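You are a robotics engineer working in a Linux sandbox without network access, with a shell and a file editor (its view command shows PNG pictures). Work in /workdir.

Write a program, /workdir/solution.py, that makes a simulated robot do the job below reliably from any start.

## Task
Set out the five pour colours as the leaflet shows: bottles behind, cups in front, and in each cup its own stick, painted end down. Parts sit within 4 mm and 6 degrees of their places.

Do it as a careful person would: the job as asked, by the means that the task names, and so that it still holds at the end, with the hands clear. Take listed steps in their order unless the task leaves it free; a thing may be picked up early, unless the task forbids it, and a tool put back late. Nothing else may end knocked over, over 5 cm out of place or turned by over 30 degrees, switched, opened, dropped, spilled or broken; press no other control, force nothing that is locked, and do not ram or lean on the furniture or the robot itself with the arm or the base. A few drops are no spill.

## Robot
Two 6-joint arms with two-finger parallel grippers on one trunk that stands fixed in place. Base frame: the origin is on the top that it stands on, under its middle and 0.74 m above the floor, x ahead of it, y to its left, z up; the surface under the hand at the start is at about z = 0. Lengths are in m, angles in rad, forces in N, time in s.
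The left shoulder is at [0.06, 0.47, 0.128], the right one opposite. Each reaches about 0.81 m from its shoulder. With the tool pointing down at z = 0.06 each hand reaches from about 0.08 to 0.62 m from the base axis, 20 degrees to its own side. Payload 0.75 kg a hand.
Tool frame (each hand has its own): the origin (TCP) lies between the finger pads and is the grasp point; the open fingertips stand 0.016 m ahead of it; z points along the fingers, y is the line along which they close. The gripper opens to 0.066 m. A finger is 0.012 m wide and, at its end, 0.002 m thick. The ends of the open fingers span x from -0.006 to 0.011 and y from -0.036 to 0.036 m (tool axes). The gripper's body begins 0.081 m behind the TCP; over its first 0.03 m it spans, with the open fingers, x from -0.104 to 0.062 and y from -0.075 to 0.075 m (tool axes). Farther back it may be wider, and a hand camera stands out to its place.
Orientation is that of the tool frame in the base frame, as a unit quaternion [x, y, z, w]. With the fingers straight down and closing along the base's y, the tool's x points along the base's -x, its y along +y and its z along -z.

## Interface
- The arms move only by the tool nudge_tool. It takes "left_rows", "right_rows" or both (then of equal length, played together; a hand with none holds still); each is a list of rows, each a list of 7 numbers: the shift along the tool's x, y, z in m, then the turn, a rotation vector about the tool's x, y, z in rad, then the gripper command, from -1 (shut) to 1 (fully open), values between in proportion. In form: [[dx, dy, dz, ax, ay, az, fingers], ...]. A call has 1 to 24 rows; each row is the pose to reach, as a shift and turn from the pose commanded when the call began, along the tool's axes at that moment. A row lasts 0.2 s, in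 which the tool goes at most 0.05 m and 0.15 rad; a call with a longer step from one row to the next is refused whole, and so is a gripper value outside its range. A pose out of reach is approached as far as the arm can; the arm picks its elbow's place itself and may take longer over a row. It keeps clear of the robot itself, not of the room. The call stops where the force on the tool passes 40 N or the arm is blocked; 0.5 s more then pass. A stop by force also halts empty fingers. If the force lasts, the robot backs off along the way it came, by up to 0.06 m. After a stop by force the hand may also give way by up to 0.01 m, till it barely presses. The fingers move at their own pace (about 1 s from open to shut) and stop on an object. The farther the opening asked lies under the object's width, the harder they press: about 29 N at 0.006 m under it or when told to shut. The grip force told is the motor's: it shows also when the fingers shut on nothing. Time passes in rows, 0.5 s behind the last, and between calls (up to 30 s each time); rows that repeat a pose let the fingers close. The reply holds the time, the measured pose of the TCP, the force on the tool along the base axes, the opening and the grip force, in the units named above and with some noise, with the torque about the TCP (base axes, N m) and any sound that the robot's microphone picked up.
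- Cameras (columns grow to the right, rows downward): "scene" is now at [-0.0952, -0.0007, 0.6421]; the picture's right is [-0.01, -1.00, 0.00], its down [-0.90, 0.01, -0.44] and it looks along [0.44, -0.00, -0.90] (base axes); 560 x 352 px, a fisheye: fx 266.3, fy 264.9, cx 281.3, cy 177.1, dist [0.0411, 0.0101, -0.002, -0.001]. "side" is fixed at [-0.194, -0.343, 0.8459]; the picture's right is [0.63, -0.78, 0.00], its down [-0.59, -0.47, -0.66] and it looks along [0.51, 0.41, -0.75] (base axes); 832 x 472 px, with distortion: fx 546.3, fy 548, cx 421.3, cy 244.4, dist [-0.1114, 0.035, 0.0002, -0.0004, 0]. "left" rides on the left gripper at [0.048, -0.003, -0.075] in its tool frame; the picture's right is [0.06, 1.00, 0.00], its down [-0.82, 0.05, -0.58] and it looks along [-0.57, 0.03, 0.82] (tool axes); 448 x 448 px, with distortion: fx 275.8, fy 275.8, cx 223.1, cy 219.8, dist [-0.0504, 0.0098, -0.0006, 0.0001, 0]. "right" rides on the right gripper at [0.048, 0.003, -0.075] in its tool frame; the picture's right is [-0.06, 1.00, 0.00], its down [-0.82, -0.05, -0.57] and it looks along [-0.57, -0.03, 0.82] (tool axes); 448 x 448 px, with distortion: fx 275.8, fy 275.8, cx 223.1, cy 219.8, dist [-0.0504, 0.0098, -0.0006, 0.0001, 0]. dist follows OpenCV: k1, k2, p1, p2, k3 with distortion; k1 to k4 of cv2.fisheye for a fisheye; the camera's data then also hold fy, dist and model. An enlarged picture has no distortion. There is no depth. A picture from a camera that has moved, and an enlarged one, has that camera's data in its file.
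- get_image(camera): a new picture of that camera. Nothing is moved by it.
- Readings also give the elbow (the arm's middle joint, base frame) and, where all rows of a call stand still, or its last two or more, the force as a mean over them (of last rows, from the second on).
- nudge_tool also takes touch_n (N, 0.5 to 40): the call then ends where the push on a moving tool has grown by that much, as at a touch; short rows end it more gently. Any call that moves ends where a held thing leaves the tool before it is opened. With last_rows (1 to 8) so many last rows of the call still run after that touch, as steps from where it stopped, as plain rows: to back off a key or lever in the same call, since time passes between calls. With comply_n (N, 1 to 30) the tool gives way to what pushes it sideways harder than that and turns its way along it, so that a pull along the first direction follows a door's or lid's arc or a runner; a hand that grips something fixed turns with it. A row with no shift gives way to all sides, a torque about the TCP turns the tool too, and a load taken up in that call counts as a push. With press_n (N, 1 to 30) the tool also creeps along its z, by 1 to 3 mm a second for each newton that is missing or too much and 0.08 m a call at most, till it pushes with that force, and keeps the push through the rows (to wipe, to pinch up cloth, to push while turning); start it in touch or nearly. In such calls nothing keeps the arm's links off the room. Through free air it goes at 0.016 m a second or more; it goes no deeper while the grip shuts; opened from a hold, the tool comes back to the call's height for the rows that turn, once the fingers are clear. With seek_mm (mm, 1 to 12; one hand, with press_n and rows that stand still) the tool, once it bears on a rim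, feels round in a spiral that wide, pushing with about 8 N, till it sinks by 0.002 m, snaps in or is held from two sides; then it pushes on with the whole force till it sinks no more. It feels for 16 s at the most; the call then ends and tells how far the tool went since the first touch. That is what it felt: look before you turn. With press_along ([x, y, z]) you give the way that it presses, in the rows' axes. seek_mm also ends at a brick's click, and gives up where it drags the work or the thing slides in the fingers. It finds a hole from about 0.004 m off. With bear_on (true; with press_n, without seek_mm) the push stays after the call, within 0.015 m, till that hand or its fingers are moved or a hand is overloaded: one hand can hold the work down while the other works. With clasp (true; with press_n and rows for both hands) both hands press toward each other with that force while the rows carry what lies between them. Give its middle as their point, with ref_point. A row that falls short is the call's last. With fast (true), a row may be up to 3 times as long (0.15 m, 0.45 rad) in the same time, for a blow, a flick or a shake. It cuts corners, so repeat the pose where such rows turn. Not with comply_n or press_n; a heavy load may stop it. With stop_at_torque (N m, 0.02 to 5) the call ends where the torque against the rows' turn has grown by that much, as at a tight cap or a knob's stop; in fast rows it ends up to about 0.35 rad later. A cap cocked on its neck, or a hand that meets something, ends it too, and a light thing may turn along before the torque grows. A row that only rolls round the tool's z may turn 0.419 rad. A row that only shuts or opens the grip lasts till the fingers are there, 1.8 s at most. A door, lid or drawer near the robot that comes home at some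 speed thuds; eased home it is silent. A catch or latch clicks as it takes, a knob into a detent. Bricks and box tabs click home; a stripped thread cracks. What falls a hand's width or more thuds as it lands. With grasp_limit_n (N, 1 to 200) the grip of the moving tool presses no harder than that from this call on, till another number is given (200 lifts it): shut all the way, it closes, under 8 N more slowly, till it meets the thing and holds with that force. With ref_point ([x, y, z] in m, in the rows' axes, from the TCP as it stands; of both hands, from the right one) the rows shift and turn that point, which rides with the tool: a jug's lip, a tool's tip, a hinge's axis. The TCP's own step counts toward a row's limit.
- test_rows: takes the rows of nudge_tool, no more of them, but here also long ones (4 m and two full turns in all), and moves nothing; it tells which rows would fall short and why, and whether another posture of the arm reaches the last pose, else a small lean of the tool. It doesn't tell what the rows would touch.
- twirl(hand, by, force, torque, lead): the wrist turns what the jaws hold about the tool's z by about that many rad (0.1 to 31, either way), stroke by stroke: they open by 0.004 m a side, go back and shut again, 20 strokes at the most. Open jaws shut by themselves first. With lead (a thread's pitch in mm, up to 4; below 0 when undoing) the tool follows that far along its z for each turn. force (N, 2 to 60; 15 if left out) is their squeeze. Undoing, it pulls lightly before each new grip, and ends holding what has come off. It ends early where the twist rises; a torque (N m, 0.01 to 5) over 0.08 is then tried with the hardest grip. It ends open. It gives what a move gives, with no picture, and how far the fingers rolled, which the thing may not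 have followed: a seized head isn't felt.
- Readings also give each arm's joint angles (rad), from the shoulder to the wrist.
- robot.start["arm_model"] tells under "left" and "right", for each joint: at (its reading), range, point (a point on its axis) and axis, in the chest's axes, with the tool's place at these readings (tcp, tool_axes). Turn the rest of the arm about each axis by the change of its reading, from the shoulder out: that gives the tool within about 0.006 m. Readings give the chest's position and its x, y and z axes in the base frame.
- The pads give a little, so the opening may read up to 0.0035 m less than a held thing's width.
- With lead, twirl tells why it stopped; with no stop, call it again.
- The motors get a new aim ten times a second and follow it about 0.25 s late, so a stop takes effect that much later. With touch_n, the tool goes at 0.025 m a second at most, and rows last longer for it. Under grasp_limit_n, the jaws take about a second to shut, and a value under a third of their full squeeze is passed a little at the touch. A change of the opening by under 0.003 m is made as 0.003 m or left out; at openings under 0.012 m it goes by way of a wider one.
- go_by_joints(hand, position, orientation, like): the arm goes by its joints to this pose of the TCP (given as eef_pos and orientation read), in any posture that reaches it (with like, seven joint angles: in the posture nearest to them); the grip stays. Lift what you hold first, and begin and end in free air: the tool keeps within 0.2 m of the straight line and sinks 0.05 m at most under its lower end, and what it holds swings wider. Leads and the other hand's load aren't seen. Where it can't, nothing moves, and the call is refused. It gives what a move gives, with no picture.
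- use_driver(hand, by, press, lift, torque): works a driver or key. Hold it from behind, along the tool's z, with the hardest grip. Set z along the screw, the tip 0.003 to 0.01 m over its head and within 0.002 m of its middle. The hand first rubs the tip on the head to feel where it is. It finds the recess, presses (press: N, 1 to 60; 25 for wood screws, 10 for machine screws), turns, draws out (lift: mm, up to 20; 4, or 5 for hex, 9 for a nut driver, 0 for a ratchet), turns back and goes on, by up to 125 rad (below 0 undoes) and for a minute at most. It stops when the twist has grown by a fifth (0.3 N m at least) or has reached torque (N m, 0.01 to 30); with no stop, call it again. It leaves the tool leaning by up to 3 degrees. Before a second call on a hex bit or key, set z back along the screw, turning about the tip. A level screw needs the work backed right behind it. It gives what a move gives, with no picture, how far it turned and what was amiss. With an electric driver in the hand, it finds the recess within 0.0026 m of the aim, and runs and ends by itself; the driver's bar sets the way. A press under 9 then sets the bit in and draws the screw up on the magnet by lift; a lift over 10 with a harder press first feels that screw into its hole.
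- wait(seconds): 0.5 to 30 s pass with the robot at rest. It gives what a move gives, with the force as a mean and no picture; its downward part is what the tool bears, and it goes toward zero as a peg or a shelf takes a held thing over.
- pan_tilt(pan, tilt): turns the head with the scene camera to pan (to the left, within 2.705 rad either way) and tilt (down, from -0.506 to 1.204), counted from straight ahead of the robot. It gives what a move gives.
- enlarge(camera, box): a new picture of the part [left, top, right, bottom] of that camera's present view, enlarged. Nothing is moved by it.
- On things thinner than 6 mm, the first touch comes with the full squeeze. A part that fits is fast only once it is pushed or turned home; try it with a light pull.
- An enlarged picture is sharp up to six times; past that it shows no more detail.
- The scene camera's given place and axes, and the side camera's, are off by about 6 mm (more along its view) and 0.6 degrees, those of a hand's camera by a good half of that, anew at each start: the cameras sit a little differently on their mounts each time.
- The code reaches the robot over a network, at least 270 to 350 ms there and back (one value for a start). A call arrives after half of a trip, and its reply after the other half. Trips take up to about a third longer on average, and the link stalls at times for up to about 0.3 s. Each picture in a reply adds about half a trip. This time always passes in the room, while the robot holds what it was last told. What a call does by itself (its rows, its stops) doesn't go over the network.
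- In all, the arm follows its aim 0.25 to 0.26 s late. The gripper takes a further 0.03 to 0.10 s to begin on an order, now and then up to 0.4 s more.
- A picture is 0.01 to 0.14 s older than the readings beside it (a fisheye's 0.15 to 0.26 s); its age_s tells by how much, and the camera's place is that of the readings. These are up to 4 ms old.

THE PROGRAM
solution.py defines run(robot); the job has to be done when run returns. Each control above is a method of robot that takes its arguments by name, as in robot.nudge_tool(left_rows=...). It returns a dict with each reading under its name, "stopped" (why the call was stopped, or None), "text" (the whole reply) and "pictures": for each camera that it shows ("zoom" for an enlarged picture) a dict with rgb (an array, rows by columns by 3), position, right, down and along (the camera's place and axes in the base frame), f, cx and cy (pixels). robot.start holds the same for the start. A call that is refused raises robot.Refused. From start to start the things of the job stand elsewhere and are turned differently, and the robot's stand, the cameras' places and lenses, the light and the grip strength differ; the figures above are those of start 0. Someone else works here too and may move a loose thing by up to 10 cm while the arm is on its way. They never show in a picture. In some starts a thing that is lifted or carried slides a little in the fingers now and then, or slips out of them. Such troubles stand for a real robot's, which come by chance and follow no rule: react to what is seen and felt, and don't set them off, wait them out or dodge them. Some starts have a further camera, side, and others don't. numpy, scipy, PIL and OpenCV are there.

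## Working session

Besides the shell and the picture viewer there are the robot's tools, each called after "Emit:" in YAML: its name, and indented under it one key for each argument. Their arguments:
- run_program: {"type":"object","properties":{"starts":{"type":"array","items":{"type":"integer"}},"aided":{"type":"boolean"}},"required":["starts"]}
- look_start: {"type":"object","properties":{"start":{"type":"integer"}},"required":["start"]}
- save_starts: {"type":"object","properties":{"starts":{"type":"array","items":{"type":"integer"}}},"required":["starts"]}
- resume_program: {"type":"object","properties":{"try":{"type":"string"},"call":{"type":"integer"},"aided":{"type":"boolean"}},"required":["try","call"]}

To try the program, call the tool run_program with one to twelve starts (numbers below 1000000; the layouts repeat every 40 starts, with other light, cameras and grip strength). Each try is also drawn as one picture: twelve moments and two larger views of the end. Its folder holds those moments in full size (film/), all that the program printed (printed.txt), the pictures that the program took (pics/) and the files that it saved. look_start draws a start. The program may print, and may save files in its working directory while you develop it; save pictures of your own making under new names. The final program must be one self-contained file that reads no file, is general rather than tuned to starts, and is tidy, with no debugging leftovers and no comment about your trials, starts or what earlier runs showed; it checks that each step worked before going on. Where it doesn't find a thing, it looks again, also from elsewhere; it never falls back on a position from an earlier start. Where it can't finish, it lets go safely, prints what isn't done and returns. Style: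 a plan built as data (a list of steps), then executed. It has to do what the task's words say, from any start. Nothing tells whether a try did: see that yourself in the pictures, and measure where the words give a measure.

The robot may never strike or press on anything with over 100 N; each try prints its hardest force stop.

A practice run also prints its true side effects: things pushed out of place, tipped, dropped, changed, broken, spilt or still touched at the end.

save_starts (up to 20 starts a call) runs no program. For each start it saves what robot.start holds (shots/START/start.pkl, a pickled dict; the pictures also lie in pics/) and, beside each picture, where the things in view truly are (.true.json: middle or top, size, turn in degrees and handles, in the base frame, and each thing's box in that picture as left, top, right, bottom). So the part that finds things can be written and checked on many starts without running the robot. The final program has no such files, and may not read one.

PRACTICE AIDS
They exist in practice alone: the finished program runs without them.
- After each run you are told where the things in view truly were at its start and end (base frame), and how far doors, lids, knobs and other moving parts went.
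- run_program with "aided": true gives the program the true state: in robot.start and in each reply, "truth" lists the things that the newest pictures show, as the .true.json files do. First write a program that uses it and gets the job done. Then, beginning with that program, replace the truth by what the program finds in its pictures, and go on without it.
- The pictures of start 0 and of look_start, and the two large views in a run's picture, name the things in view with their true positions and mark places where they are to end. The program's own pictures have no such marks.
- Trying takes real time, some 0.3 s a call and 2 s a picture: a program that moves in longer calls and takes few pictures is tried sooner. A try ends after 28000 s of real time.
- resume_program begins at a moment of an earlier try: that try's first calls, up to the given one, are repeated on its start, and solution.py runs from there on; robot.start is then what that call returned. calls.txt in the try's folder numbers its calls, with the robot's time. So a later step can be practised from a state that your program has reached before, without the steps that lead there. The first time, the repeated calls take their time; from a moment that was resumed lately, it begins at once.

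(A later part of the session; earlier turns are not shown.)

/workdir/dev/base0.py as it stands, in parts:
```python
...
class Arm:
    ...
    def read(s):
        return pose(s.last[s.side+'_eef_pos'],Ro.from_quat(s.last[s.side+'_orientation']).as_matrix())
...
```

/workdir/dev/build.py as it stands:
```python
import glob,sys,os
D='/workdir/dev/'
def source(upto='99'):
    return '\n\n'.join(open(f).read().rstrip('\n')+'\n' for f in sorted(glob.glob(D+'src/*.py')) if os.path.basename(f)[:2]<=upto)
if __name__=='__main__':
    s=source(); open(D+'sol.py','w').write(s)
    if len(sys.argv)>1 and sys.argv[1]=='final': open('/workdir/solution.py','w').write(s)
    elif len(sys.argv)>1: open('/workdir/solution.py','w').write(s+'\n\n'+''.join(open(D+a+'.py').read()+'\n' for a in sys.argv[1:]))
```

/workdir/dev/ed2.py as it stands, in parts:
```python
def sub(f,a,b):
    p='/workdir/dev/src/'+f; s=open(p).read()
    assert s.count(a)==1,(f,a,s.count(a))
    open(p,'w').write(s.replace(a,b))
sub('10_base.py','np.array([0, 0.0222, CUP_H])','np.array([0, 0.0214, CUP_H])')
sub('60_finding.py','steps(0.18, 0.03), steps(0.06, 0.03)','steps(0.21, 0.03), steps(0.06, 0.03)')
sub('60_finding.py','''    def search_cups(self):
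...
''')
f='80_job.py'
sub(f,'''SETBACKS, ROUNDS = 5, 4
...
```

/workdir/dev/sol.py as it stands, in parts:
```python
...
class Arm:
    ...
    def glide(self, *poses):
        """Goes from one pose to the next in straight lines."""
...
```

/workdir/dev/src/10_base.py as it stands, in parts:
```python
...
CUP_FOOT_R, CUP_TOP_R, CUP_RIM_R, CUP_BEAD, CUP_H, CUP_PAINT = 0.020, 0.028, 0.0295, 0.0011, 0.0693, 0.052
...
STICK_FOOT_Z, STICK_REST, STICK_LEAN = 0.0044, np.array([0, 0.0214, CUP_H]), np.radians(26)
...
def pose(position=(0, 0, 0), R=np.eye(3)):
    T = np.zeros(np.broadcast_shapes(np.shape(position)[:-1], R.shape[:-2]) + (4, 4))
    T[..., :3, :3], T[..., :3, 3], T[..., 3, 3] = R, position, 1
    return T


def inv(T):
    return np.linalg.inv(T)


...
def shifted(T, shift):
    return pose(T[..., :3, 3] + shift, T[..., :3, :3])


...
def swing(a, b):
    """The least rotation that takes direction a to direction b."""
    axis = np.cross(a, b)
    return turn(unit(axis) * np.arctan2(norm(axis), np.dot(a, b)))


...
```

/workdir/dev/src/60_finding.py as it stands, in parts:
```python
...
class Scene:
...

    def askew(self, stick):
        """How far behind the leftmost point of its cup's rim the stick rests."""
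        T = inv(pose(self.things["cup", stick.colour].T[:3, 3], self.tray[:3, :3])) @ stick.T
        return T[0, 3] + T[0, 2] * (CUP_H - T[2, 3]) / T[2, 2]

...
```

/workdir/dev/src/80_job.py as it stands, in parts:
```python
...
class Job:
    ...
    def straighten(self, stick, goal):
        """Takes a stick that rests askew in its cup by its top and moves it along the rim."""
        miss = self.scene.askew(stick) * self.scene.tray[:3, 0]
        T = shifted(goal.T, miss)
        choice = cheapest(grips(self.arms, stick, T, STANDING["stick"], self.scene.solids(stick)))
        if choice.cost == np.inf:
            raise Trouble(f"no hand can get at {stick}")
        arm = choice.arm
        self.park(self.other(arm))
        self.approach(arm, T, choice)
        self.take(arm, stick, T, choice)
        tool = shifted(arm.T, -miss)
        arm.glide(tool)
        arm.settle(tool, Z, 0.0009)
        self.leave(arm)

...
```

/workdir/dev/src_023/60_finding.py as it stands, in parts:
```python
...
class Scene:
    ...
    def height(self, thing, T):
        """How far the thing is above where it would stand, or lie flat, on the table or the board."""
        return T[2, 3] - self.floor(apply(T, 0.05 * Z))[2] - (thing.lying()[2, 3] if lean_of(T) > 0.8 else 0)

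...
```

```bash
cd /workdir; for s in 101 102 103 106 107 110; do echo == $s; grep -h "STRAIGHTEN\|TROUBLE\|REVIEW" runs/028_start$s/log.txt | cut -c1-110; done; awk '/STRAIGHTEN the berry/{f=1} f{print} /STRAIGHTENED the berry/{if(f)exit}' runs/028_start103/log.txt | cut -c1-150
```

```text
== 101
382/859s  STRAIGHTEN the violet stick seen -8.2 true -6.0
392/884s  STRAIGHTENED the violet stick seen -1.0 true 1.0 27
431/974s  STRAIGHTEN the copper stick seen 8.1 true 6.0
439/993s  STRAIGHTENED the copper stick seen 0.2 true 2.0 27
473/1071s  STRAIGHTEN the gold stick seen -3.7 true -3.0
483/1098s  STRAIGHTENED the gold stick seen 2.4 true 2.0 28
== 102
358/772s  STRAIGHTEN the teal stick seen -8.6 true -3.0
369/796s  STRAIGHTENED the teal stick seen 1.5 true 4.0 27
407/885s  STRAIGHTEN the violet stick seen 4.8 true 4.0
418/911s  STRAIGHTENED the violet stick seen 1.0 true 1.0 27
455/1000s  STRAIGHTEN the copper stick seen -9.3 true -4.0
468/1025s  STRAIGHTENED the copper stick seen 0.1 true 0.0 26
523/1143s  STRAIGHTEN the berry stick seen -7.2 true -4.0
535/1172s  STRAIGHTENED the berry stick seen -0.7 true -1.0 27
== 103
209/462s   REVIEW [('the gold cup', '')]
209/462s TROUBLE the gold cup is not where it was
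388/845s  STRAIGHTEN the teal stick seen -7.8 true -7.0
399/870s  STRAIGHTENED the teal stick seen 0.8 true 3.0 28
441/969s  STRAIGHTEN the violet stick seen 7.4 true -174.0
451/995s  STRAIGHTENED the violet stick seen 2.0 true 180.0 27
492/1090s  STRAIGHTEN the copper stick seen -5.5 true 177.0
506/1119s  STRAIGHTENED the copper stick seen -2.3 true 179.0 27
534/1175s  STRAIGHTEN the gold stick seen 15.0 true -167.0
548/1209s  STRAIGHTENED the gold stick seen -0.7 true 179.0 28
589/1307s  STRAIGHTEN the berry stick seen -6.1 true -5.0
601/1337s  STRAIGHTENED the berry stick seen 7.0 true 7.0 29
601/1337s  STRAIGHTEN the berry stick seen 7.0 true 7.0
613/1367s  STRAIGHTENED the berry stick seen 0.5 true 3.0 29
== 106
361/791s  STRAIGHTEN the violet stick seen 5.1 true -176.0
372/818s  STRAIGHTENED the violet stick seen 0.1 true 179.0 27
413/907s  STRAIGHTEN the copper stick seen -5.9 true -4.0
423/928s  STRAIGHTENED the copper stick seen -1.4 true 1.0 27
== 107
356/757s  STRAIGHTEN the teal stick seen -11.9 true -6.0
367/782s  STRAIGHTENED the teal stick seen -0.1 true 1.0 28
450/965s  STRAIGHTEN the copper stick seen -10.6 true 174.0
461/989s  STRAIGHTENED the copper stick seen -1.6 true 178.0 28
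487/1041s  STRAIGHTEN the gold stick seen 12.0 true -167.0
500/1072s  STRAIGHTENED the gold stick seen 3.1 true -178.0 28
541/1167s  STRAIGHTEN the berry stick seen 9.3 true 9.0
554/1198s  STRAIGHTENED the berry stick seen 7.8 true 8.0 30
554/1198s  STRAIGHTEN the berry stick seen 7.8 true 8.0
567/1229s  STRAIGHTENED the berry stick seen 0.6 true 3.0 30
== 110
254/563s   REVIEW [('the violet cup', 'err [-0.2 -0.9  1. ] tilt 0.2/0')]
254/563s TROUBLE the violet cup is not where it was
345/757s  STRAIGHTEN the teal stick seen 5.0 true 4.0
356/783s  STRAIGHTENED the teal stick seen 1.5 true 2.0 27
396/882s  STRAIGHTEN the violet stick seen -7.8 true -3.0
406/909s  STRAIGHTENED the violet stick seen -1.4 true 0.0 27
446/1001s  STRAIGHTEN the copper stick seen 7.3 true -174.0
456/1024s  STRAIGHTENED the copper stick seen 0.3 true -179.0 28
522/1177s  STRAIGHTEN the berry stick seen 11.8 true 12.0
532/1204s  STRAIGHTENED the berry stick seen 3.2 true 1.0 28
589/1307s  STRAIGHTEN the berry stick seen -6.1 true -5.0
591/1316s    travel left [268.1  30.6 155.3] miss [ 0.1  0.2  1.  -0.6 -5.1  1.3]
592/1318s       glide l [-0.3  0.8  0.5 -1.8  0.1  1.8] F [-2.9  5.   0.3] w 25.9
592/1318s       settle l [-0.3  0.8  0.5 -1.8  0.1  1.8] F [-2.9  5.   0.3] w 25.9
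593/1320s    fingers left 0.6 33.0 [-2.6  4.1  1.5]
594/1322s       glide l [-1.7 -1.   0.1 -0.   1.9 -0.4] F [ 4.7 -8.3  0.7] w 0.6
596/1324s       settle l [ 0.3  0.8 -0.9  2.   0.1 -0. ] F [ 2.  -3.7 -3.7] w 0.6
597/1326s    fingers left 29.8 0.1 [ 2.6 -4.6 -2. ]
598/1328s       glide l [-0.   0.3 -0.1  3.5  2.7 -2.4] F [ 1.4 -2.  -3.9] w 29.8
600/1337s    travel left [250.7 518.  279.3] miss [-0.7 -1.   0.7 -1.5  4.1  4.3]
601/1337s    fit cup_berry 91 0.89 moved [-0.8 -1.   1.8  0.1  0.  -0. ] err [-1.3  0.5  3.2] tilt 0.5/0
601/1337s    fit stick_berry 40 0.78 moved [  0.7  -1.2   0.4 -18.2  11.4  42.4] err [-1.3 -0.2  4. ] tilt 28.8/29
601/1337s    INCUP the berry stick None [  6.  -13.4   4.9] err [-0.5  0.7  2.2] tilt 28.8/29 7.0
601/1337s  STRAIGHTENED the berry stick seen 7.0 true 7.0 29
```

```bash
cd /workdir; for s in 103 107 110 102; do echo == $s; grep -h "INCUP the \(berry\|gold\)" runs/028_start$s/log.txt | cut -c1-120; done; awk '/STRAIGHTEN the berry/{f=1} f{print} /STRAIGHTENED the berry/{n++; if(n==2)exit}' runs/028_start107/log.txt | grep "glide\|settle\|fingers" | cut -c1-120; python3 - <<'EOF'
import cv2,numpy as np,glob
t=[]
for s in (103,107,110,101):
    z=sorted(glob.glob(f'/workdir/runs/028_start{s}/pics/*_zoom.png'))
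    im=cv2.imread(z[-2]); t.append(cv2.resize(im[200:360,130:450],None,fx=2,fy=2,interpolation=cv2.INTER_CUBIC))
cv2.imwrite('/workdir/dev/m.png',np.vstack([np.hstack(t[:2]),np.hstack(t[2:])]))
EOF
```

```text
== 103
534/1175s    INCUP the gold stick None [ -2.2 -12.2   3.7] err [-2.6 -0.7  1.1] tilt 27.4/27 -167.0
548/1209s    INCUP the gold stick None [  4.4 -11.7   4.6] err [-1.6  0.   1.8] tilt 27.7/28 179.0
589/1307s    INCUP the berry stick None [ -1.5 -20.2   4.6] err [-3.5 -2.6 -0.8] tilt 32.1/28 -5.0
601/1337s    INCUP the berry stick None [  6.  -13.4   4.9] err [-0.5  0.7  2.2] tilt 28.8/29 7.0
613/1367s    INCUP the berry stick None [  5.1 -16.8   5.2] err [-2.7 -0.8  1.7] tilt 30.3/29 3.0
618/1367s    INCUP the berry stick None [  5.1 -16.8   5.2] err [-2.8 -0.8  1.8] tilt 30.3/29 3.0
619/1367s    INCUP the gold stick None [  4.5 -11.8   4.6] err [-1.5 -0.   1.8] tilt 27.7/28 179.0
== 107
487/1041s    INCUP the gold stick None [ 2.6 -9.5  4. ] err [0.1 1.5 0. ] tilt 25.6/26 -167.0
500/1072s    INCUP the gold stick None [  4.6 -12.7   5. ] err [-1.8  0.5  1. ] tilt 27.8/28 -178.0
541/1167s    INCUP the berry stick None [  7.3 -14.7   5.4] err [-0.9  0.5  1.6] tilt 29.7/30 9.0
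554/1198s    INCUP the berry stick None [  6.7 -14.8   5.4] err [-2.6 -0.4  1.7] tilt 29.5/30 8.0
567/1229s    INCUP the berry stick None [  5.3 -17.    5.2] err [-1.8 -1.2  1.1] tilt 30.4/30 3.0
572/1229s    INCUP the berry stick None [  5.4 -17.1   5.1] err [-1.7 -1.3  1. ] tilt 30.5/30 3.0
573/1229s    INCUP the gold stick None [  4.6 -12.7   4.9] err [-1.8  0.5  1. ] tilt 27.8/28 -178.0
== 110
481/1076s    INCUP the gold stick None [ 3.2 -9.9  4.5] err [0.3 0.1 0. ] tilt 26.0/26 177.0
522/1177s    INCUP the berry stick None [  0.5 -10.3   4.7] err [0.6 0.8 1.2] tilt 26.1/27 12.0
532/1204s    INCUP the berry stick None [ -0.5 -14.5   4.7] err [-1.1  0.2  0. ] tilt 28.8/28 1.0
537/1204s    INCUP the berry stick None [ -0.4 -14.5   4.8] err [-1.   0.2  0.1] tilt 28.8/28 1.0
538/1204s    INCUP the gold stick None [ 3.3 -9.8  4.5] err [0.3 0.2 0.1] tilt 26.0/26 177.0
== 102
495/1081s    INCUP the gold stick None [  5.5 -13.    5.2] err [2.4 3.  1.4] tilt 28.2/31 180.0
523/1143s    INCUP the berry stick None [ -4.  -19.8   4.4] err [-2.9 -3.8 -1.1] tilt 32.2/27 -4.0
535/1172s    INCUP the berry stick None [  4.9 -10.6   4.6] err [-0.7 -0.1  2.2] tilt 25.7/27 -1.0
540/1172s    INCUP the berry stick None [  1.7 -14.9   4.3] err [-0.3 -1.6  0.6] tilt 28.5/27 -1.0
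541/1172s    INCUP the gold stick None [  5.5 -12.9   5.4] err [2.3 3.  1.5] tilt 28.1/31 180.0
544/1178s       glide l [ 0.7 -0.2 -1.5 -3.8 -1.1 -0.8] F [-2.4  4.9  0.4] w 26.0
544/1178s       settle l [ 0.7 -0.2 -1.5 -3.8 -1.1 -0.8] F [-2.4  4.9  0.4] w 26.0
545/1180s    fingers left 1.1 23.9 [-2.6  5.1  1.6]
546/1181s       glide l [ 3.2  0.5 -0.4 -0.   2.   7.8] F [-4.3  7.2  0.4] w 1.1
549/1186s       settle l [ 2.   0.4 -0.6 -1.9 -1.4  2.5] F [ 1.1 -3.1 -0.4] w 1.1
550/1187s    fingers left 30.0 0.0 [ 2.3 -4.6 -0.8]
551/1190s       glide l [-0.7  0.2  0.5  3.6  3.   0.4] F [-0.1  0.1 -4.6] w 30.0
557/1209s       glide l [-0.2 -0.   0.7 -3.8  1.5  0.5] F [-2.8  6.2  0.4] w 26.0
557/1209s       settle l [-0.2 -0.   0.7 -3.8  1.5  0.5] F [-2.8  6.2  0.4] w 26.0
558/1211s    fingers left 1.1 24.2 [-1.9  3.6  1.2]
559/1212s       glide l [ 2.4  1.6 -1.   1.9  1.9  7.8] F [-5.3  6.7  0.5] w 0.8
562/1217s       settle l [ 1.9  1.4 -0.9  1.9 -1.5  2.5] F [-2.4  1.3  6.5] w 0.8
563/1218s    fingers left 30.0 0.1 [-0.1 -0.6  2.6]
564/1221s       glide l [-1.7  0.7  0.6 -0.6  0.6 -1. ] F [ 1.3 -2.2 -4.1] w 30.0
```

View /workdir/dev/m.png

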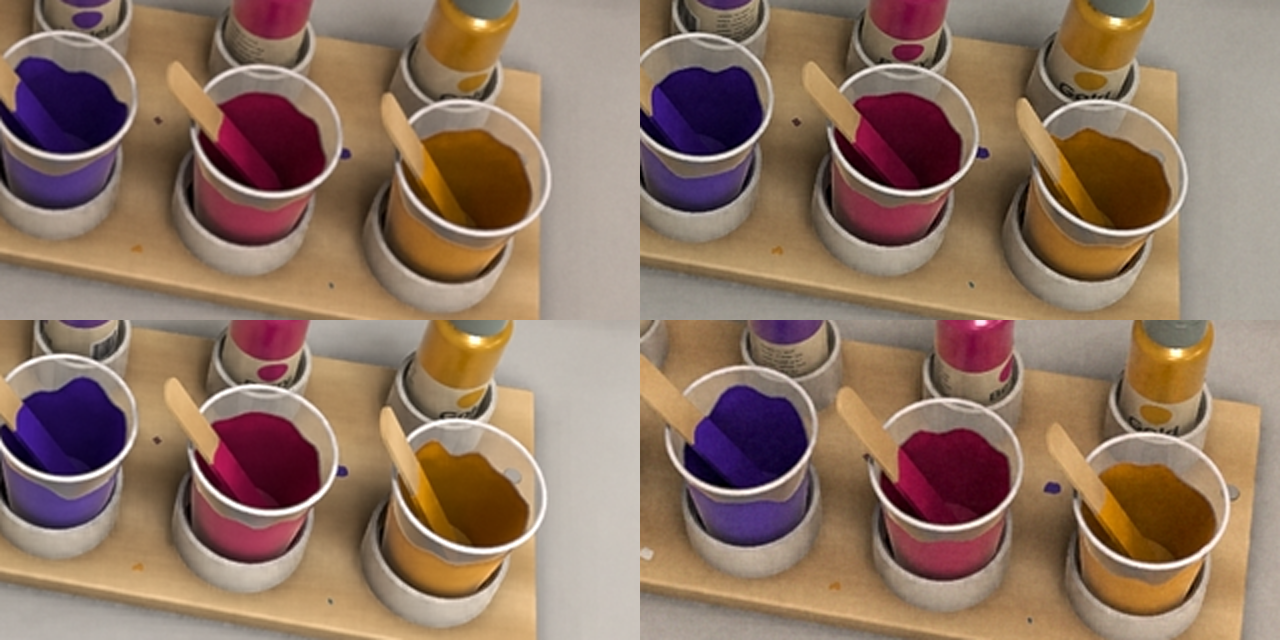

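```bash
cd /workdir/dev; cat > ed3.py <<'EOF'
def sub(f,a,b):
    p='/workdir/dev/src/'+f; s=open(p).read()
    assert s.count(a)==1,(f,a,s.count(a))
    open(p,'w').write(s.replace(a,b))
sub('60_finding.py','''    def askew(self, stick):
        """How far behind the leftmost point of its cup's rim the stick rests."""
''','''    def askew(self, stick, height=CUP_H):
        """How far behind the middle of its cup the stick is, at the rim or at another height."""
''')
sub('60_finding.py','T[0, 2] * (CUP_H - T[2, 3]) / T[2, 2]','T[0, 2] * (height - T[2, 3]) / T[2, 2]')
f='80_job.py'
sub(f,'''        miss = self.scene.askew(stick) * self.scene.tray[:3, 0]
        T = shifted(goal.T, miss)
''','''        rim, foot = (self.scene.askew(stick, height) * self.scene.tray[:3, 0] for height in (CUP_H, STICK_FOOT_Z))
        # The foot is seen less well than the rest, so only half of its swing is believed.
        swung, to_rim = (foot - rim) / 2, goal.T[:3, 2] / goal.T[2, 2] * (CUP_H - STICK_FOOT_Z)
        T = pose(goal.T[:3, 3] + rim + swung, swing(to_rim, to_rim - swung) @ goal.T[:3, :3])
''')
sub(f,'''        tool = shifted(arm.T, -miss)
        arm.glide(tool)
''','''        tool = goal.T @ inv(arm.hold)
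        arm.glide(shifted(arm.T, 0.004 * Z), shifted(tool, 0.004 * Z), tool)
''')
EOF
python3 ed3.py; python3 build.py; python3 lint.py; python3 build.py dbg skew; sed -n '/def straighten/,/self.leave/p' src/80_job.py
```

```text
unused top run
    def straighten(self, stick, goal):
        """Takes a stick that rests askew in its cup by its top and moves it along the rim."""
        rim, foot = (self.scene.askew(stick, height) * self.scene.tray[:3, 0] for height in (CUP_H, STICK_FOOT_Z))
        # The foot is seen less well than the rest, so only half of its swing is believed.
        swung, to_rim = (foot - rim) / 2, goal.T[:3, 2] / goal.T[2, 2] * (CUP_H - STICK_FOOT_Z)
        T = pose(goal.T[:3, 3] + rim + swung, swing(to_rim, to_rim - swung) @ goal.T[:3, :3])
        choice = cheapest(grips(self.arms, stick, T, STANDING["stick"], self.scene.solids(stick)))
        if choice.cost == np.inf:
            raise Trouble(f"no hand can get at {stick}")
        arm = choice.arm
        self.park(self.other(arm))
        self.approach(arm, T, choice)
        self.take(arm, stick, T, choice)
        tool = goal.T @ inv(arm.hold)
        arm.glide(shifted(arm.T, 0.004 * Z), shifted(tool, 0.004 * Z), tool)
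        arm.settle(tool, Z, 0.0009)
        self.leave(arm)
```

Emit:
run_program:
  starts: [103,104,105,107,108,109]
  aided: true

```text
start 103: the program ran to its end; ended at 1193 s after 532 calls; force stops 0; side effects: none; picture: runs/029_start103/film.png
truly, at the start (base frame, m): sealed copper bottle middle [0.169, -0.247, 0.052], turned -130.0 degrees; copper class cup middle [0.521, 0.322, 0.035], turned -84.0 degrees; copper tipped stick middle [0.455, -0.183, 0.063], turned -90.0 degrees; sealed teal bottle middle [0.498, -0.291, 0.052], turned -39.0 degrees; teal class cup middle [0.516, 0.466, 0.035], turned -119.0 degrees; teal tipped stick middle [0.455, -0.063, 0.063], turned -90.0 degrees; sealed violet bottle middle [0.365, -0.204, 0.052], turned -94.0 degrees; violet class cup middle [0.435, 0.279, 0.035], turned -30.0 degrees; violet tipped stick middle [0.455, -0.223, 0.063], turned -90.0 degrees; sealed berry bottle middle [0.246, -0.228, 0.052], turned 12.0 degrees; berry class cup middle [0.259, 0.356, 0.035], turned 113.0 degrees; berry tipped stick middle [0.455, -0.098, 0.063], turned -90.0 degrees; sealed gold bottle middle [0.267, -0.31, 0.052], turned -72.0 degrees; gold class cup middle [0.367, 0.423, 0.035], turned -158.0 degrees; gold tipped stick middle [0.455, -0.143, 0.063], turned -90.0 degrees; kitchen roll middle [0.72, 0.6, 0.115], turned -70.0 degrees
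truly, at the end (base frame, m): sealed copper bottle middle [0.333, 0.209, 0.064], turned -159.0 degrees; copper class cup middle [0.261, 0.209, 0.047], turned -124.0 degrees; copper tipped stick middle [0.261, 0.223, 0.067], turned -178.0 degrees; sealed teal bottle middle [0.333, 0.13, 0.064], turned -10.0 degrees; teal class cup middle [0.261, 0.128, 0.047], turned -170.0 degrees; teal tipped stick middle [0.261, 0.143, 0.067], turned 1.0 degrees; sealed violet bottle middle [0.333, 0.05, 0.064], turned -64.0 degrees; violet class cup middle [0.261, 0.049, 0.047], turned -49.0 degrees; violet tipped stick middle [0.261, 0.063, 0.067], turned -1.0 degrees; sealed berry bottle middle [0.333, -0.029, 0.064], turned 12.0 degrees; berry class cup middle [0.261, -0.031, 0.047], turned 94.0 degrees; berry tipped stick middle [0.263, -0.016, 0.067], turned 0.0 degrees; sealed gold bottle middle [0.332, -0.109, 0.064], turned -63.0 degrees; gold class cup middle [0.261, -0.111, 0.047], turned 162.0 degrees; gold tipped stick middle [0.26, -0.097, 0.067], turned -178.0 degrees
calls 532 real 1045

start 104: the program ran to its end; ended at 1262 s after 550 calls; force stops 0; side effects: none; picture: runs/029_start104/film.png
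truly, at the start (base frame, m): sealed copper bottle middle [0.163, -0.207, 0.052], turned 110.0 degrees; copper class cup middle [0.395, 0.351, 0.035], turned -65.0 degrees; copper tipped stick middle [0.455, -0.183, 0.063], turned -90.0 degrees; sealed teal bottle middle [0.586, -0.163, 0.052], turned 142.0 degrees; teal class cup middle [0.485, 0.346, 0.035], turned -1.0 degrees; teal tipped stick middle [0.455, -0.063, 0.063], turned -90.0 degrees; sealed violet bottle middle [0.245, -0.294, 0.052], turned -113.0 degrees; violet class cup middle [0.501, 0.214, 0.035], turned 76.0 degrees; violet tipped stick middle [0.455, -0.223, 0.063], turned -90.0 degrees; sealed berry bottle middle [0.325, -0.195, 0.052], turned -90.0 degrees; berry class cup middle [0.185, 0.328, 0.035], turned 124.0 degrees; berry tipped stick middle [0.455, -0.098, 0.063], turned -90.0 degrees; sealed gold bottle middle [0.447, -0.295, 0.052], turned -76.0 degrees; gold class cup middle [0.282, 0.382, 0.035], turned -155.0 degrees; gold tipped stick middle [0.455, -0.143, 0.063], turned -90.0 degrees; kitchen roll middle [0.72, 0.6, 0.115], turned -70.0 degrees
truly, at the end (base frame, m): sealed copper bottle middle [0.333, 0.209, 0.064], turned 109.0 degrees; copper class cup middle [0.261, 0.209, 0.047], turned -95.0 degrees; copper tipped stick middle [0.26, 0.224, 0.067], turned 179.0 degrees; sealed teal bottle middle [0.333, 0.129, 0.064], turned -168.0 degrees; teal class cup middle [0.26, 0.129, 0.047], turned -31.0 degrees; teal tipped stick middle [0.261, 0.144, 0.067], turned 1.0 degrees; sealed violet bottle middle [0.332, 0.05, 0.064], turned -103.0 degrees; violet class cup middle [0.262, 0.05, 0.047], turned 55.0 degrees; violet tipped stick middle [0.262, 0.065, 0.067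], turned 3.0 degrees; sealed berry bottle middle [0.333, -0.03, 0.064], turned -80.0 degrees; berry class cup middle [0.26, -0.03, 0.047], turned 124.0 degrees; berry tipped stick middle [0.26, -0.016, 0.067], turned 0.0 degrees; sealed gold bottle middle [0.332, -0.11, 0.064], turned -76.0 degrees; gold class cup middle [0.259, -0.11, 0.047], turned 176.0 degrees; gold tipped stick middle [0.26, -0.096, 0.067], turned 179.0 degrees
calls 550 real 1080

start 105: the program ran to its end; ended at 1183 s after 543 calls; force stops 0; side effects: none; picture: runs/029_start105/film.png
truly, at the start (base frame, m): sealed copper bottle middle [0.199, -0.219, 0.052], turned -132.0 degrees; copper class cup middle [0.401, 0.446, 0.035], turned -95.0 degrees; copper tipped stick middle [0.455, -0.083, 0.063], turned -90.0 degrees; sealed teal bottle middle [0.446, -0.242, 0.052], turned -135.0 degrees; teal class cup middle [0.398, 0.546, 0.035], turned -71.0 degrees; teal tipped stick middle [0.455, 0.037, 0.063], turned -90.0 degrees; sealed violet bottle middle [0.329, -0.164, 0.052], turned -95.0 degrees; violet class cup middle [0.478, 0.203, 0.035], turned 73.0 degrees; violet tipped stick middle [0.455, -0.123, 0.063], turned -90.0 degrees; sealed berry bottle middle [0.361, -0.1, 0.052], turned -44.0 degrees; berry class cup middle [0.264, 0.45, 0.035], turned 154.0 degrees; berry tipped stick middle [0.455, 0.002, 0.063], turned -90.0 degrees; sealed gold bottle middle [0.379, -0.23, 0.052], turned 113.0 degrees; gold class cup middle [0.202, 0.585, 0.035], turned 71.0 degrees; gold tipped stick middle [0.455, -0.043, 0.063], turned -90.0 degrees; colours leaflet middle [0.705, 0.247, 0.133], turned -94.0 degrees
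truly, at the end (base frame, m): sealed copper bottle middle [0.333, 0.31, 0.064], turned -152.0 degrees; copper class cup middle [0.261, 0.308, 0.047], turned -135.0 degrees; copper tipped stick middle [0.26, 0.323, 0.067], turned 1.0 degrees; sealed teal bottle middle [0.333, 0.23, 0.064], turned -115.0 degrees; teal class cup middle [0.261, 0.229, 0.047], turned -102.0 degrees; teal tipped stick middle [0.26, 0.241, 0.065], turned -177.0 degrees; sealed violet bottle middle [0.333, 0.15, 0.064], turned -155.0 degrees; violet class cup middle [0.261, 0.148, 0.047], turned 63.0 degrees; violet tipped stick middle [0.261, 0.163, 0.067], turned -178.0 degrees; sealed berry bottle middle [0.333, 0.07, 0.064], turned -34.0 degrees; berry class cup middle [0.261, 0.068, 0.047], turned 114.0 degrees; berry tipped stick middle [0.261, 0.083, 0.067], turned 0.0 degrees; sealed gold bottle middle [0.332, -0.009, 0.064], turned 133.0 degrees; gold class cup middle [0.262, -0.011, 0.047], turned 11.0 degrees; gold tipped stick middle [0.261, 0.004, 0.067], turned 3.0 degrees
calls 543 real 1018

start 107: the program ran to its end; ended at 1230 s after 564 calls; force stops 0; side effects: none; picture: runs/029_start107/film.png
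truly, at the start (base frame, m): sealed copper bottle middle [0.143, -0.247, 0.052], turned -69.0 degrees; copper class cup middle [0.383, 0.345, 0.035], turned -89.0 degrees; copper tipped stick middle [0.455, -0.183, 0.063], turned -90.0 degrees; sealed teal bottle middle [0.535, -0.309, 0.052], turned -67.0 degrees; teal class cup middle [0.471, 0.374, 0.035], turned 11.0 degrees; teal tipped stick middle [0.455, -0.063, 0.063], turned -90.0 degrees; sealed violet bottle middle [0.362, -0.255, 0.052], turned 47.0 degrees; violet class cup middle [0.423, 0.183, 0.035], turned -1.0 degrees; violet tipped stick middle [0.455, -0.223, 0.063], turned -90.0 degrees; sealed berry bottle middle [0.253, -0.244, 0.052], turned -88.0 degrees; berry class cup middle [0.197, 0.364, 0.035], turned 106.0 degrees; berry tipped stick middle [0.455, -0.098, 0.063], turned -90.0 degrees; sealed gold bottle middle [0.316, -0.331, 0.052], turned -103.0 degrees; gold class cup middle [0.344, 0.48, 0.035], turned 159.0 degrees; gold tipped stick middle [0.455, -0.143, 0.063], turned -90.0 degrees; kitchen roll middle [0.72, 0.6, 0.115], turned -70.0 degrees
truly, at the end (base frame, m): sealed copper bottle middle [0.333, 0.209, 0.064], turned -100.0 degrees; copper class cup middle [0.261, 0.209, 0.047], turned -119.0 degrees; copper tipped stick middle [0.26, 0.223, 0.067], turned 180.0 degrees; sealed teal bottle middle [0.333, 0.129, 0.064], turned -76.0 degrees; teal class cup middle [0.261, 0.129, 0.047], turned -29.0 degrees; teal tipped stick middle [0.26, 0.144, 0.067], turned 5.0 degrees; sealed violet bottle middle [0.333, 0.05, 0.064], turned 76.0 degrees; violet class cup middle [0.261, 0.048, 0.047], turned -1.0 degrees; violet tipped stick middle [0.261, 0.063, 0.067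], turned 179.0 degrees; sealed berry bottle middle [0.332, -0.029, 0.064], turned -78.0 degrees; berry class cup middle [0.261, -0.032, 0.047], turned 75.0 degrees; berry tipped stick middle [0.262, -0.017, 0.067], turned 179.0 degrees; sealed gold bottle middle [0.333, -0.109, 0.064], turned -83.0 degrees; gold class cup middle [0.259, -0.112, 0.047], turned 110.0 degrees; gold tipped stick middle [0.259, -0.097, 0.067], turned -180.0 degrees
calls 564 real 1071

start 108: the program ran to its end; ended at 1242 s after 549 calls; force stops 0; side effects: none; picture: runs/029_start108/film.png
truly, at the start (base frame, m): sealed copper bottle middle [0.161, -0.316, 0.052], turned -75.0 degrees; copper class cup middle [0.441, 0.338, 0.035], turned -116.0 degrees; copper tipped stick middle [0.455, -0.183, 0.063], turned -90.0 degrees; sealed teal bottle middle [0.487, -0.342, 0.052], turned -111.0 degrees; teal class cup middle [0.424, 0.475, 0.035], turned -21.0 degrees; teal tipped stick middle [0.455, -0.063, 0.063], turned -90.0 degrees; sealed violet bottle middle [0.385, -0.252, 0.052], turned 73.0 degrees; violet class cup middle [0.445, 0.234, 0.035], turned 44.0 degrees; violet tipped stick middle [0.455, -0.223, 0.063], turned -90.0 degrees; sealed berry bottle middle [0.162, -0.131, 0.052], turned -107.0 degrees; berry class cup middle [0.17, 0.319, 0.035], turned 98.0 degrees; berry tipped stick middle [0.455, -0.098, 0.063], turned -90.0 degrees; sealed gold bottle middle [0.288, -0.39, 0.052], turned 73.0 degrees; gold class cup middle [0.305, 0.431, 0.035], turned -60.0 degrees; gold tipped stick middle [0.455, -0.143, 0.063], turned -90.0 degrees; kitchen roll middle [0.72, 0.6, 0.115], turned -70.0 degrees
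truly, at the end (base frame, m): sealed copper bottle middle [0.331, 0.21, 0.064], turned -95.0 degrees; copper class cup middle [0.261, 0.21, 0.047], turned -146.0 degrees; copper tipped stick middle [0.261, 0.224, 0.067], turned -179.0 degrees; sealed teal bottle middle [0.332, 0.13, 0.064], turned -88.0 degrees; teal class cup middle [0.26, 0.128, 0.047], turned -71.0 degrees; teal tipped stick middle [0.259, 0.143, 0.067], turned 0.0 degrees; sealed violet bottle middle [0.332, 0.049, 0.064], turned 104.0 degrees; violet class cup middle [0.261, 0.048, 0.047], turned 34.0 degrees; violet tipped stick middle [0.261, 0.063, 0.067], turned 3.0 degrees; sealed berry bottle middle [0.332, -0.03, 0.064], turned -127.0 degrees; berry class cup middle [0.261, -0.03, 0.047], turned 98.0 degrees; berry tipped stick middle [0.261, -0.016, 0.067], turned 1.0 degrees; sealed gold bottle middle [0.333, -0.11, 0.064], turned 103.0 degrees; gold class cup middle [0.261, -0.11, 0.047], turned -102.0 degrees; gold tipped stick middle [0.263, -0.095, 0.068], turned 177.0 degrees
calls 549 real 1074

start 109: the program ran to its end; ended at 1271 s after 568 calls; force stops 0; side effects: none; picture: runs/029_start109/film.png
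truly, at the start (base frame, m): sealed copper bottle middle [0.286, -0.291, 0.052], turned -105.0 degrees; copper class cup middle [0.432, 0.351, 0.035], turned -92.0 degrees; copper tipped stick middle [0.455, -0.183, 0.063], turned -90.0 degrees; sealed teal bottle middle [0.391, -0.283, 0.052], turned -118.0 degrees; teal class cup middle [0.374, 0.443, 0.035], turned -37.0 degrees; teal tipped stick middle [0.455, -0.063, 0.063], turned -90.0 degrees; sealed violet bottle middle [0.368, -0.208, 0.052], turned -139.0 degrees; violet class cup middle [0.483, 0.178, 0.035], turned 15.0 degrees; violet tipped stick middle [0.455, -0.223, 0.063], turned -90.0 degrees; sealed berry bottle middle [0.397, -0.129, 0.052], turned -80.0 degrees; berry class cup middle [0.187, 0.332, 0.035], turned 43.0 degrees; berry tipped stick middle [0.455, -0.098, 0.063], turned -90.0 degrees; sealed gold bottle middle [0.275, -0.378, 0.052], turned -52.0 degrees; gold class cup middle [0.248, 0.458, 0.035], turned 31.0 degrees; gold tipped stick middle [0.455, -0.143, 0.063], turned -90.0 degrees; kitchen roll middle [0.72, 0.6, 0.115], turned -70.0 degrees
truly, at the end (base frame, m): sealed copper bottle middle [0.333, 0.209, 0.064], turned -105.0 degrees; copper class cup middle [0.26, 0.208, 0.047], turned -122.0 degrees; copper tipped stick middle [0.261, 0.223, 0.067], turned -178.0 degrees; sealed teal bottle middle [0.333, 0.129, 0.064], turned -129.0 degrees; teal class cup middle [0.261, 0.128, 0.047], turned -77.0 degrees; teal tipped stick middle [0.26, 0.143, 0.067], turned 4.0 degrees; sealed violet bottle middle [0.332, 0.051, 0.064], turned -160.0 degrees; violet class cup middle [0.261, 0.048, 0.047], turned 5.0 degrees; violet tipped stick middle [0.259, 0.063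, 0.067], turned -178.0 degrees; sealed berry bottle middle [0.333, -0.029, 0.064], turned -23.0 degrees; berry class cup middle [0.26, -0.032, 0.047], turned 43.0 degrees; berry tipped stick middle [0.26, -0.017, 0.067], turned -180.0 degrees; sealed gold bottle middle [0.333, -0.11, 0.064], turned -42.0 degrees; gold class cup middle [0.261, -0.112, 0.047], turned 2.0 degrees; gold tipped stick middle [0.261, -0.097, 0.067], turned -179.0 degrees
berry bottle: the berry bottle is not where it was
calls 568 real 1086
```

```bash
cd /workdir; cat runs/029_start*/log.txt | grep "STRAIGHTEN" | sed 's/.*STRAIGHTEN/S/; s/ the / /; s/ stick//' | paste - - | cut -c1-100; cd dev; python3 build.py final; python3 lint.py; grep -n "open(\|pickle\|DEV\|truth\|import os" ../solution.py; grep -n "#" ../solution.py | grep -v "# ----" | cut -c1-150
```

```text
S teal seen -4.3 true -2.0	SED teal seen -1.2 true 1.0 27
S violet seen 10.3 true 9.0	SED violet seen 0.9 true -1.0 28
S copper seen -6.5 true 174.0	SED copper seen -0.6 true -178.0 27
S gold seen 9.8 true -173.0	SED gold seen 2.3 true -178.0 28
S teal seen -5.3 true -4.0	SED teal seen -1.2 true 1.0 27
S violet seen 3.9 true 5.0	SED violet seen 1.1 true 3.0 27
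S copper seen -5.1 true 177.0	SED copper seen 0.3 true 179.0 27
S gold seen 12.6 true -170.0	SED gold seen 0.4 true 179.0 28
S berry seen -4.0 true -4.0	SED berry seen -4.4 true -4.0 27
S berry seen -4.4 true -4.0	SED berry seen 4.9 true 5.0 28
S berry seen 4.9 true 5.0	SED berry seen 1.4 true 0.0 27
S violet seen -7.8 true 176.0	SED violet seen 0.2 true -178.0 28
S copper seen 6.6 true 5.0	SED copper seen 0.3 true 1.0 27
S gold seen -5.9 true -6.0	SED gold seen 2.5 true 3.0 28
S berry seen 7.1 true 5.0	SED berry seen -2.2 true 0.0 27
S teal seen -7.9 true -5.0	SED teal seen 3.0 true 5.0 28
S violet seen 8.3 true -175.0	SED violet seen -2.7 true 179.0 27
S copper seen -5.6 true 176.0	SED copper seen 1.1 true 180.0 28
S gold seen 11.9 true -166.0	SED gold seen 0.1 true -180.0 27
S berry seen -4.0 true 178.0	SED berry seen -1.7 true 179.0 27
S teal seen 6.3 true 6.0	SED teal seen 0.1 true 0.0 27
S violet seen -8.1 true -6.0	SED violet seen 4.9 true 7.0 28
S violet seen 4.9 true 7.0	SED violet seen 2.1 true 3.0 27
S copper seen 4.4 true -174.0	SED copper seen -0.3 true -179.0 28
S berry seen 8.3 true 7.0	SED berry seen -0.7 true 1.0 28
S teal seen -7.7 true -5.0	SED teal seen 2.0 true 4.0 27
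S violet seen 3.5 true -177.0	SED violet seen 2.0 true -178.0 27
S copper seen -8.7 true 174.0	SED copper seen -0.0 true -178.0 28
S gold seen 9.7 true -174.0	SED gold seen 0.7 true -179.0 27
S berry seen -4.0 true 178.0	SED berry seen -0.1 true -180.0 27
unused top run
1221:        def is_open(match):
1226:            if match.score > bar and is_open(match):
1228:        return [match for match in matches if is_open(match)]
18:# A paint's tints as hue (degrees), its tolerance and least saturation; the two channels whose contrast shows it.
29:# The tray: x to the back, y to the left, origin on the table under its middle.
34:# The things: origin at the foot, z along the axis; a stick's x is the normal of its face.
43:# The gripper, in tool axes: the middle of a pad, and the corners that the hand's camera sees of an open finger.
50:# The leaflet: origin in the middle of its foot edge. Its pictures show the five places from left to right,
51:# between the given spots (to the left, up the card).
146:# A box or an upright cylinder in the axes T; a cylinder with a wall is a tube.
306:# Points of an outline, its direction there, and the way across it in which the named map falls.
735:# Spread of the faults that set the true tool off its reading: base pose, joint zeros, tool pose.
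1318:# How a thing is handled: at what heights, how slanted, how turned and how deep in the fingers it may be gripped,
1319:# from how far the hand closes in, how wide it opens to take and to leave it, how wide the grip and how hard;
1320:# and, for a thing too flat to be aimed at, from what height the fingertips feel their way down to it.
1338:# Where a thing is to stand, and the shift from there to where it hovers before it is set down.
1466:    # A stick that is held by its faces is let go aslant, just above the table, so that it ends up flat.
1582:# A stick is let go just clear of the cup, and a little behind its place, as the head sees a held one too far back.
1584:# How far along the rim a stick may rest from its place: as aimed for, and at the most.
1675:            # A stick is edge-on to the hand's camera, so the head looks at it.
1828:        # The foot is seen less well than the rest, so only half of its swing is believed.
2073:            # Sticks would be in the way of bottles and cups, so those that are missing get a second try first.
```

```bash
cd /workdir; ls; wc -l solution.py; cd dev; python3 lint.py; cmp <(cat ../solution.py) <(cat ../solution.py) && echo ok
```

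```text
dev
pics
runs
shots
solution.py
start0
2082 solution.py
unused top run
ok
```

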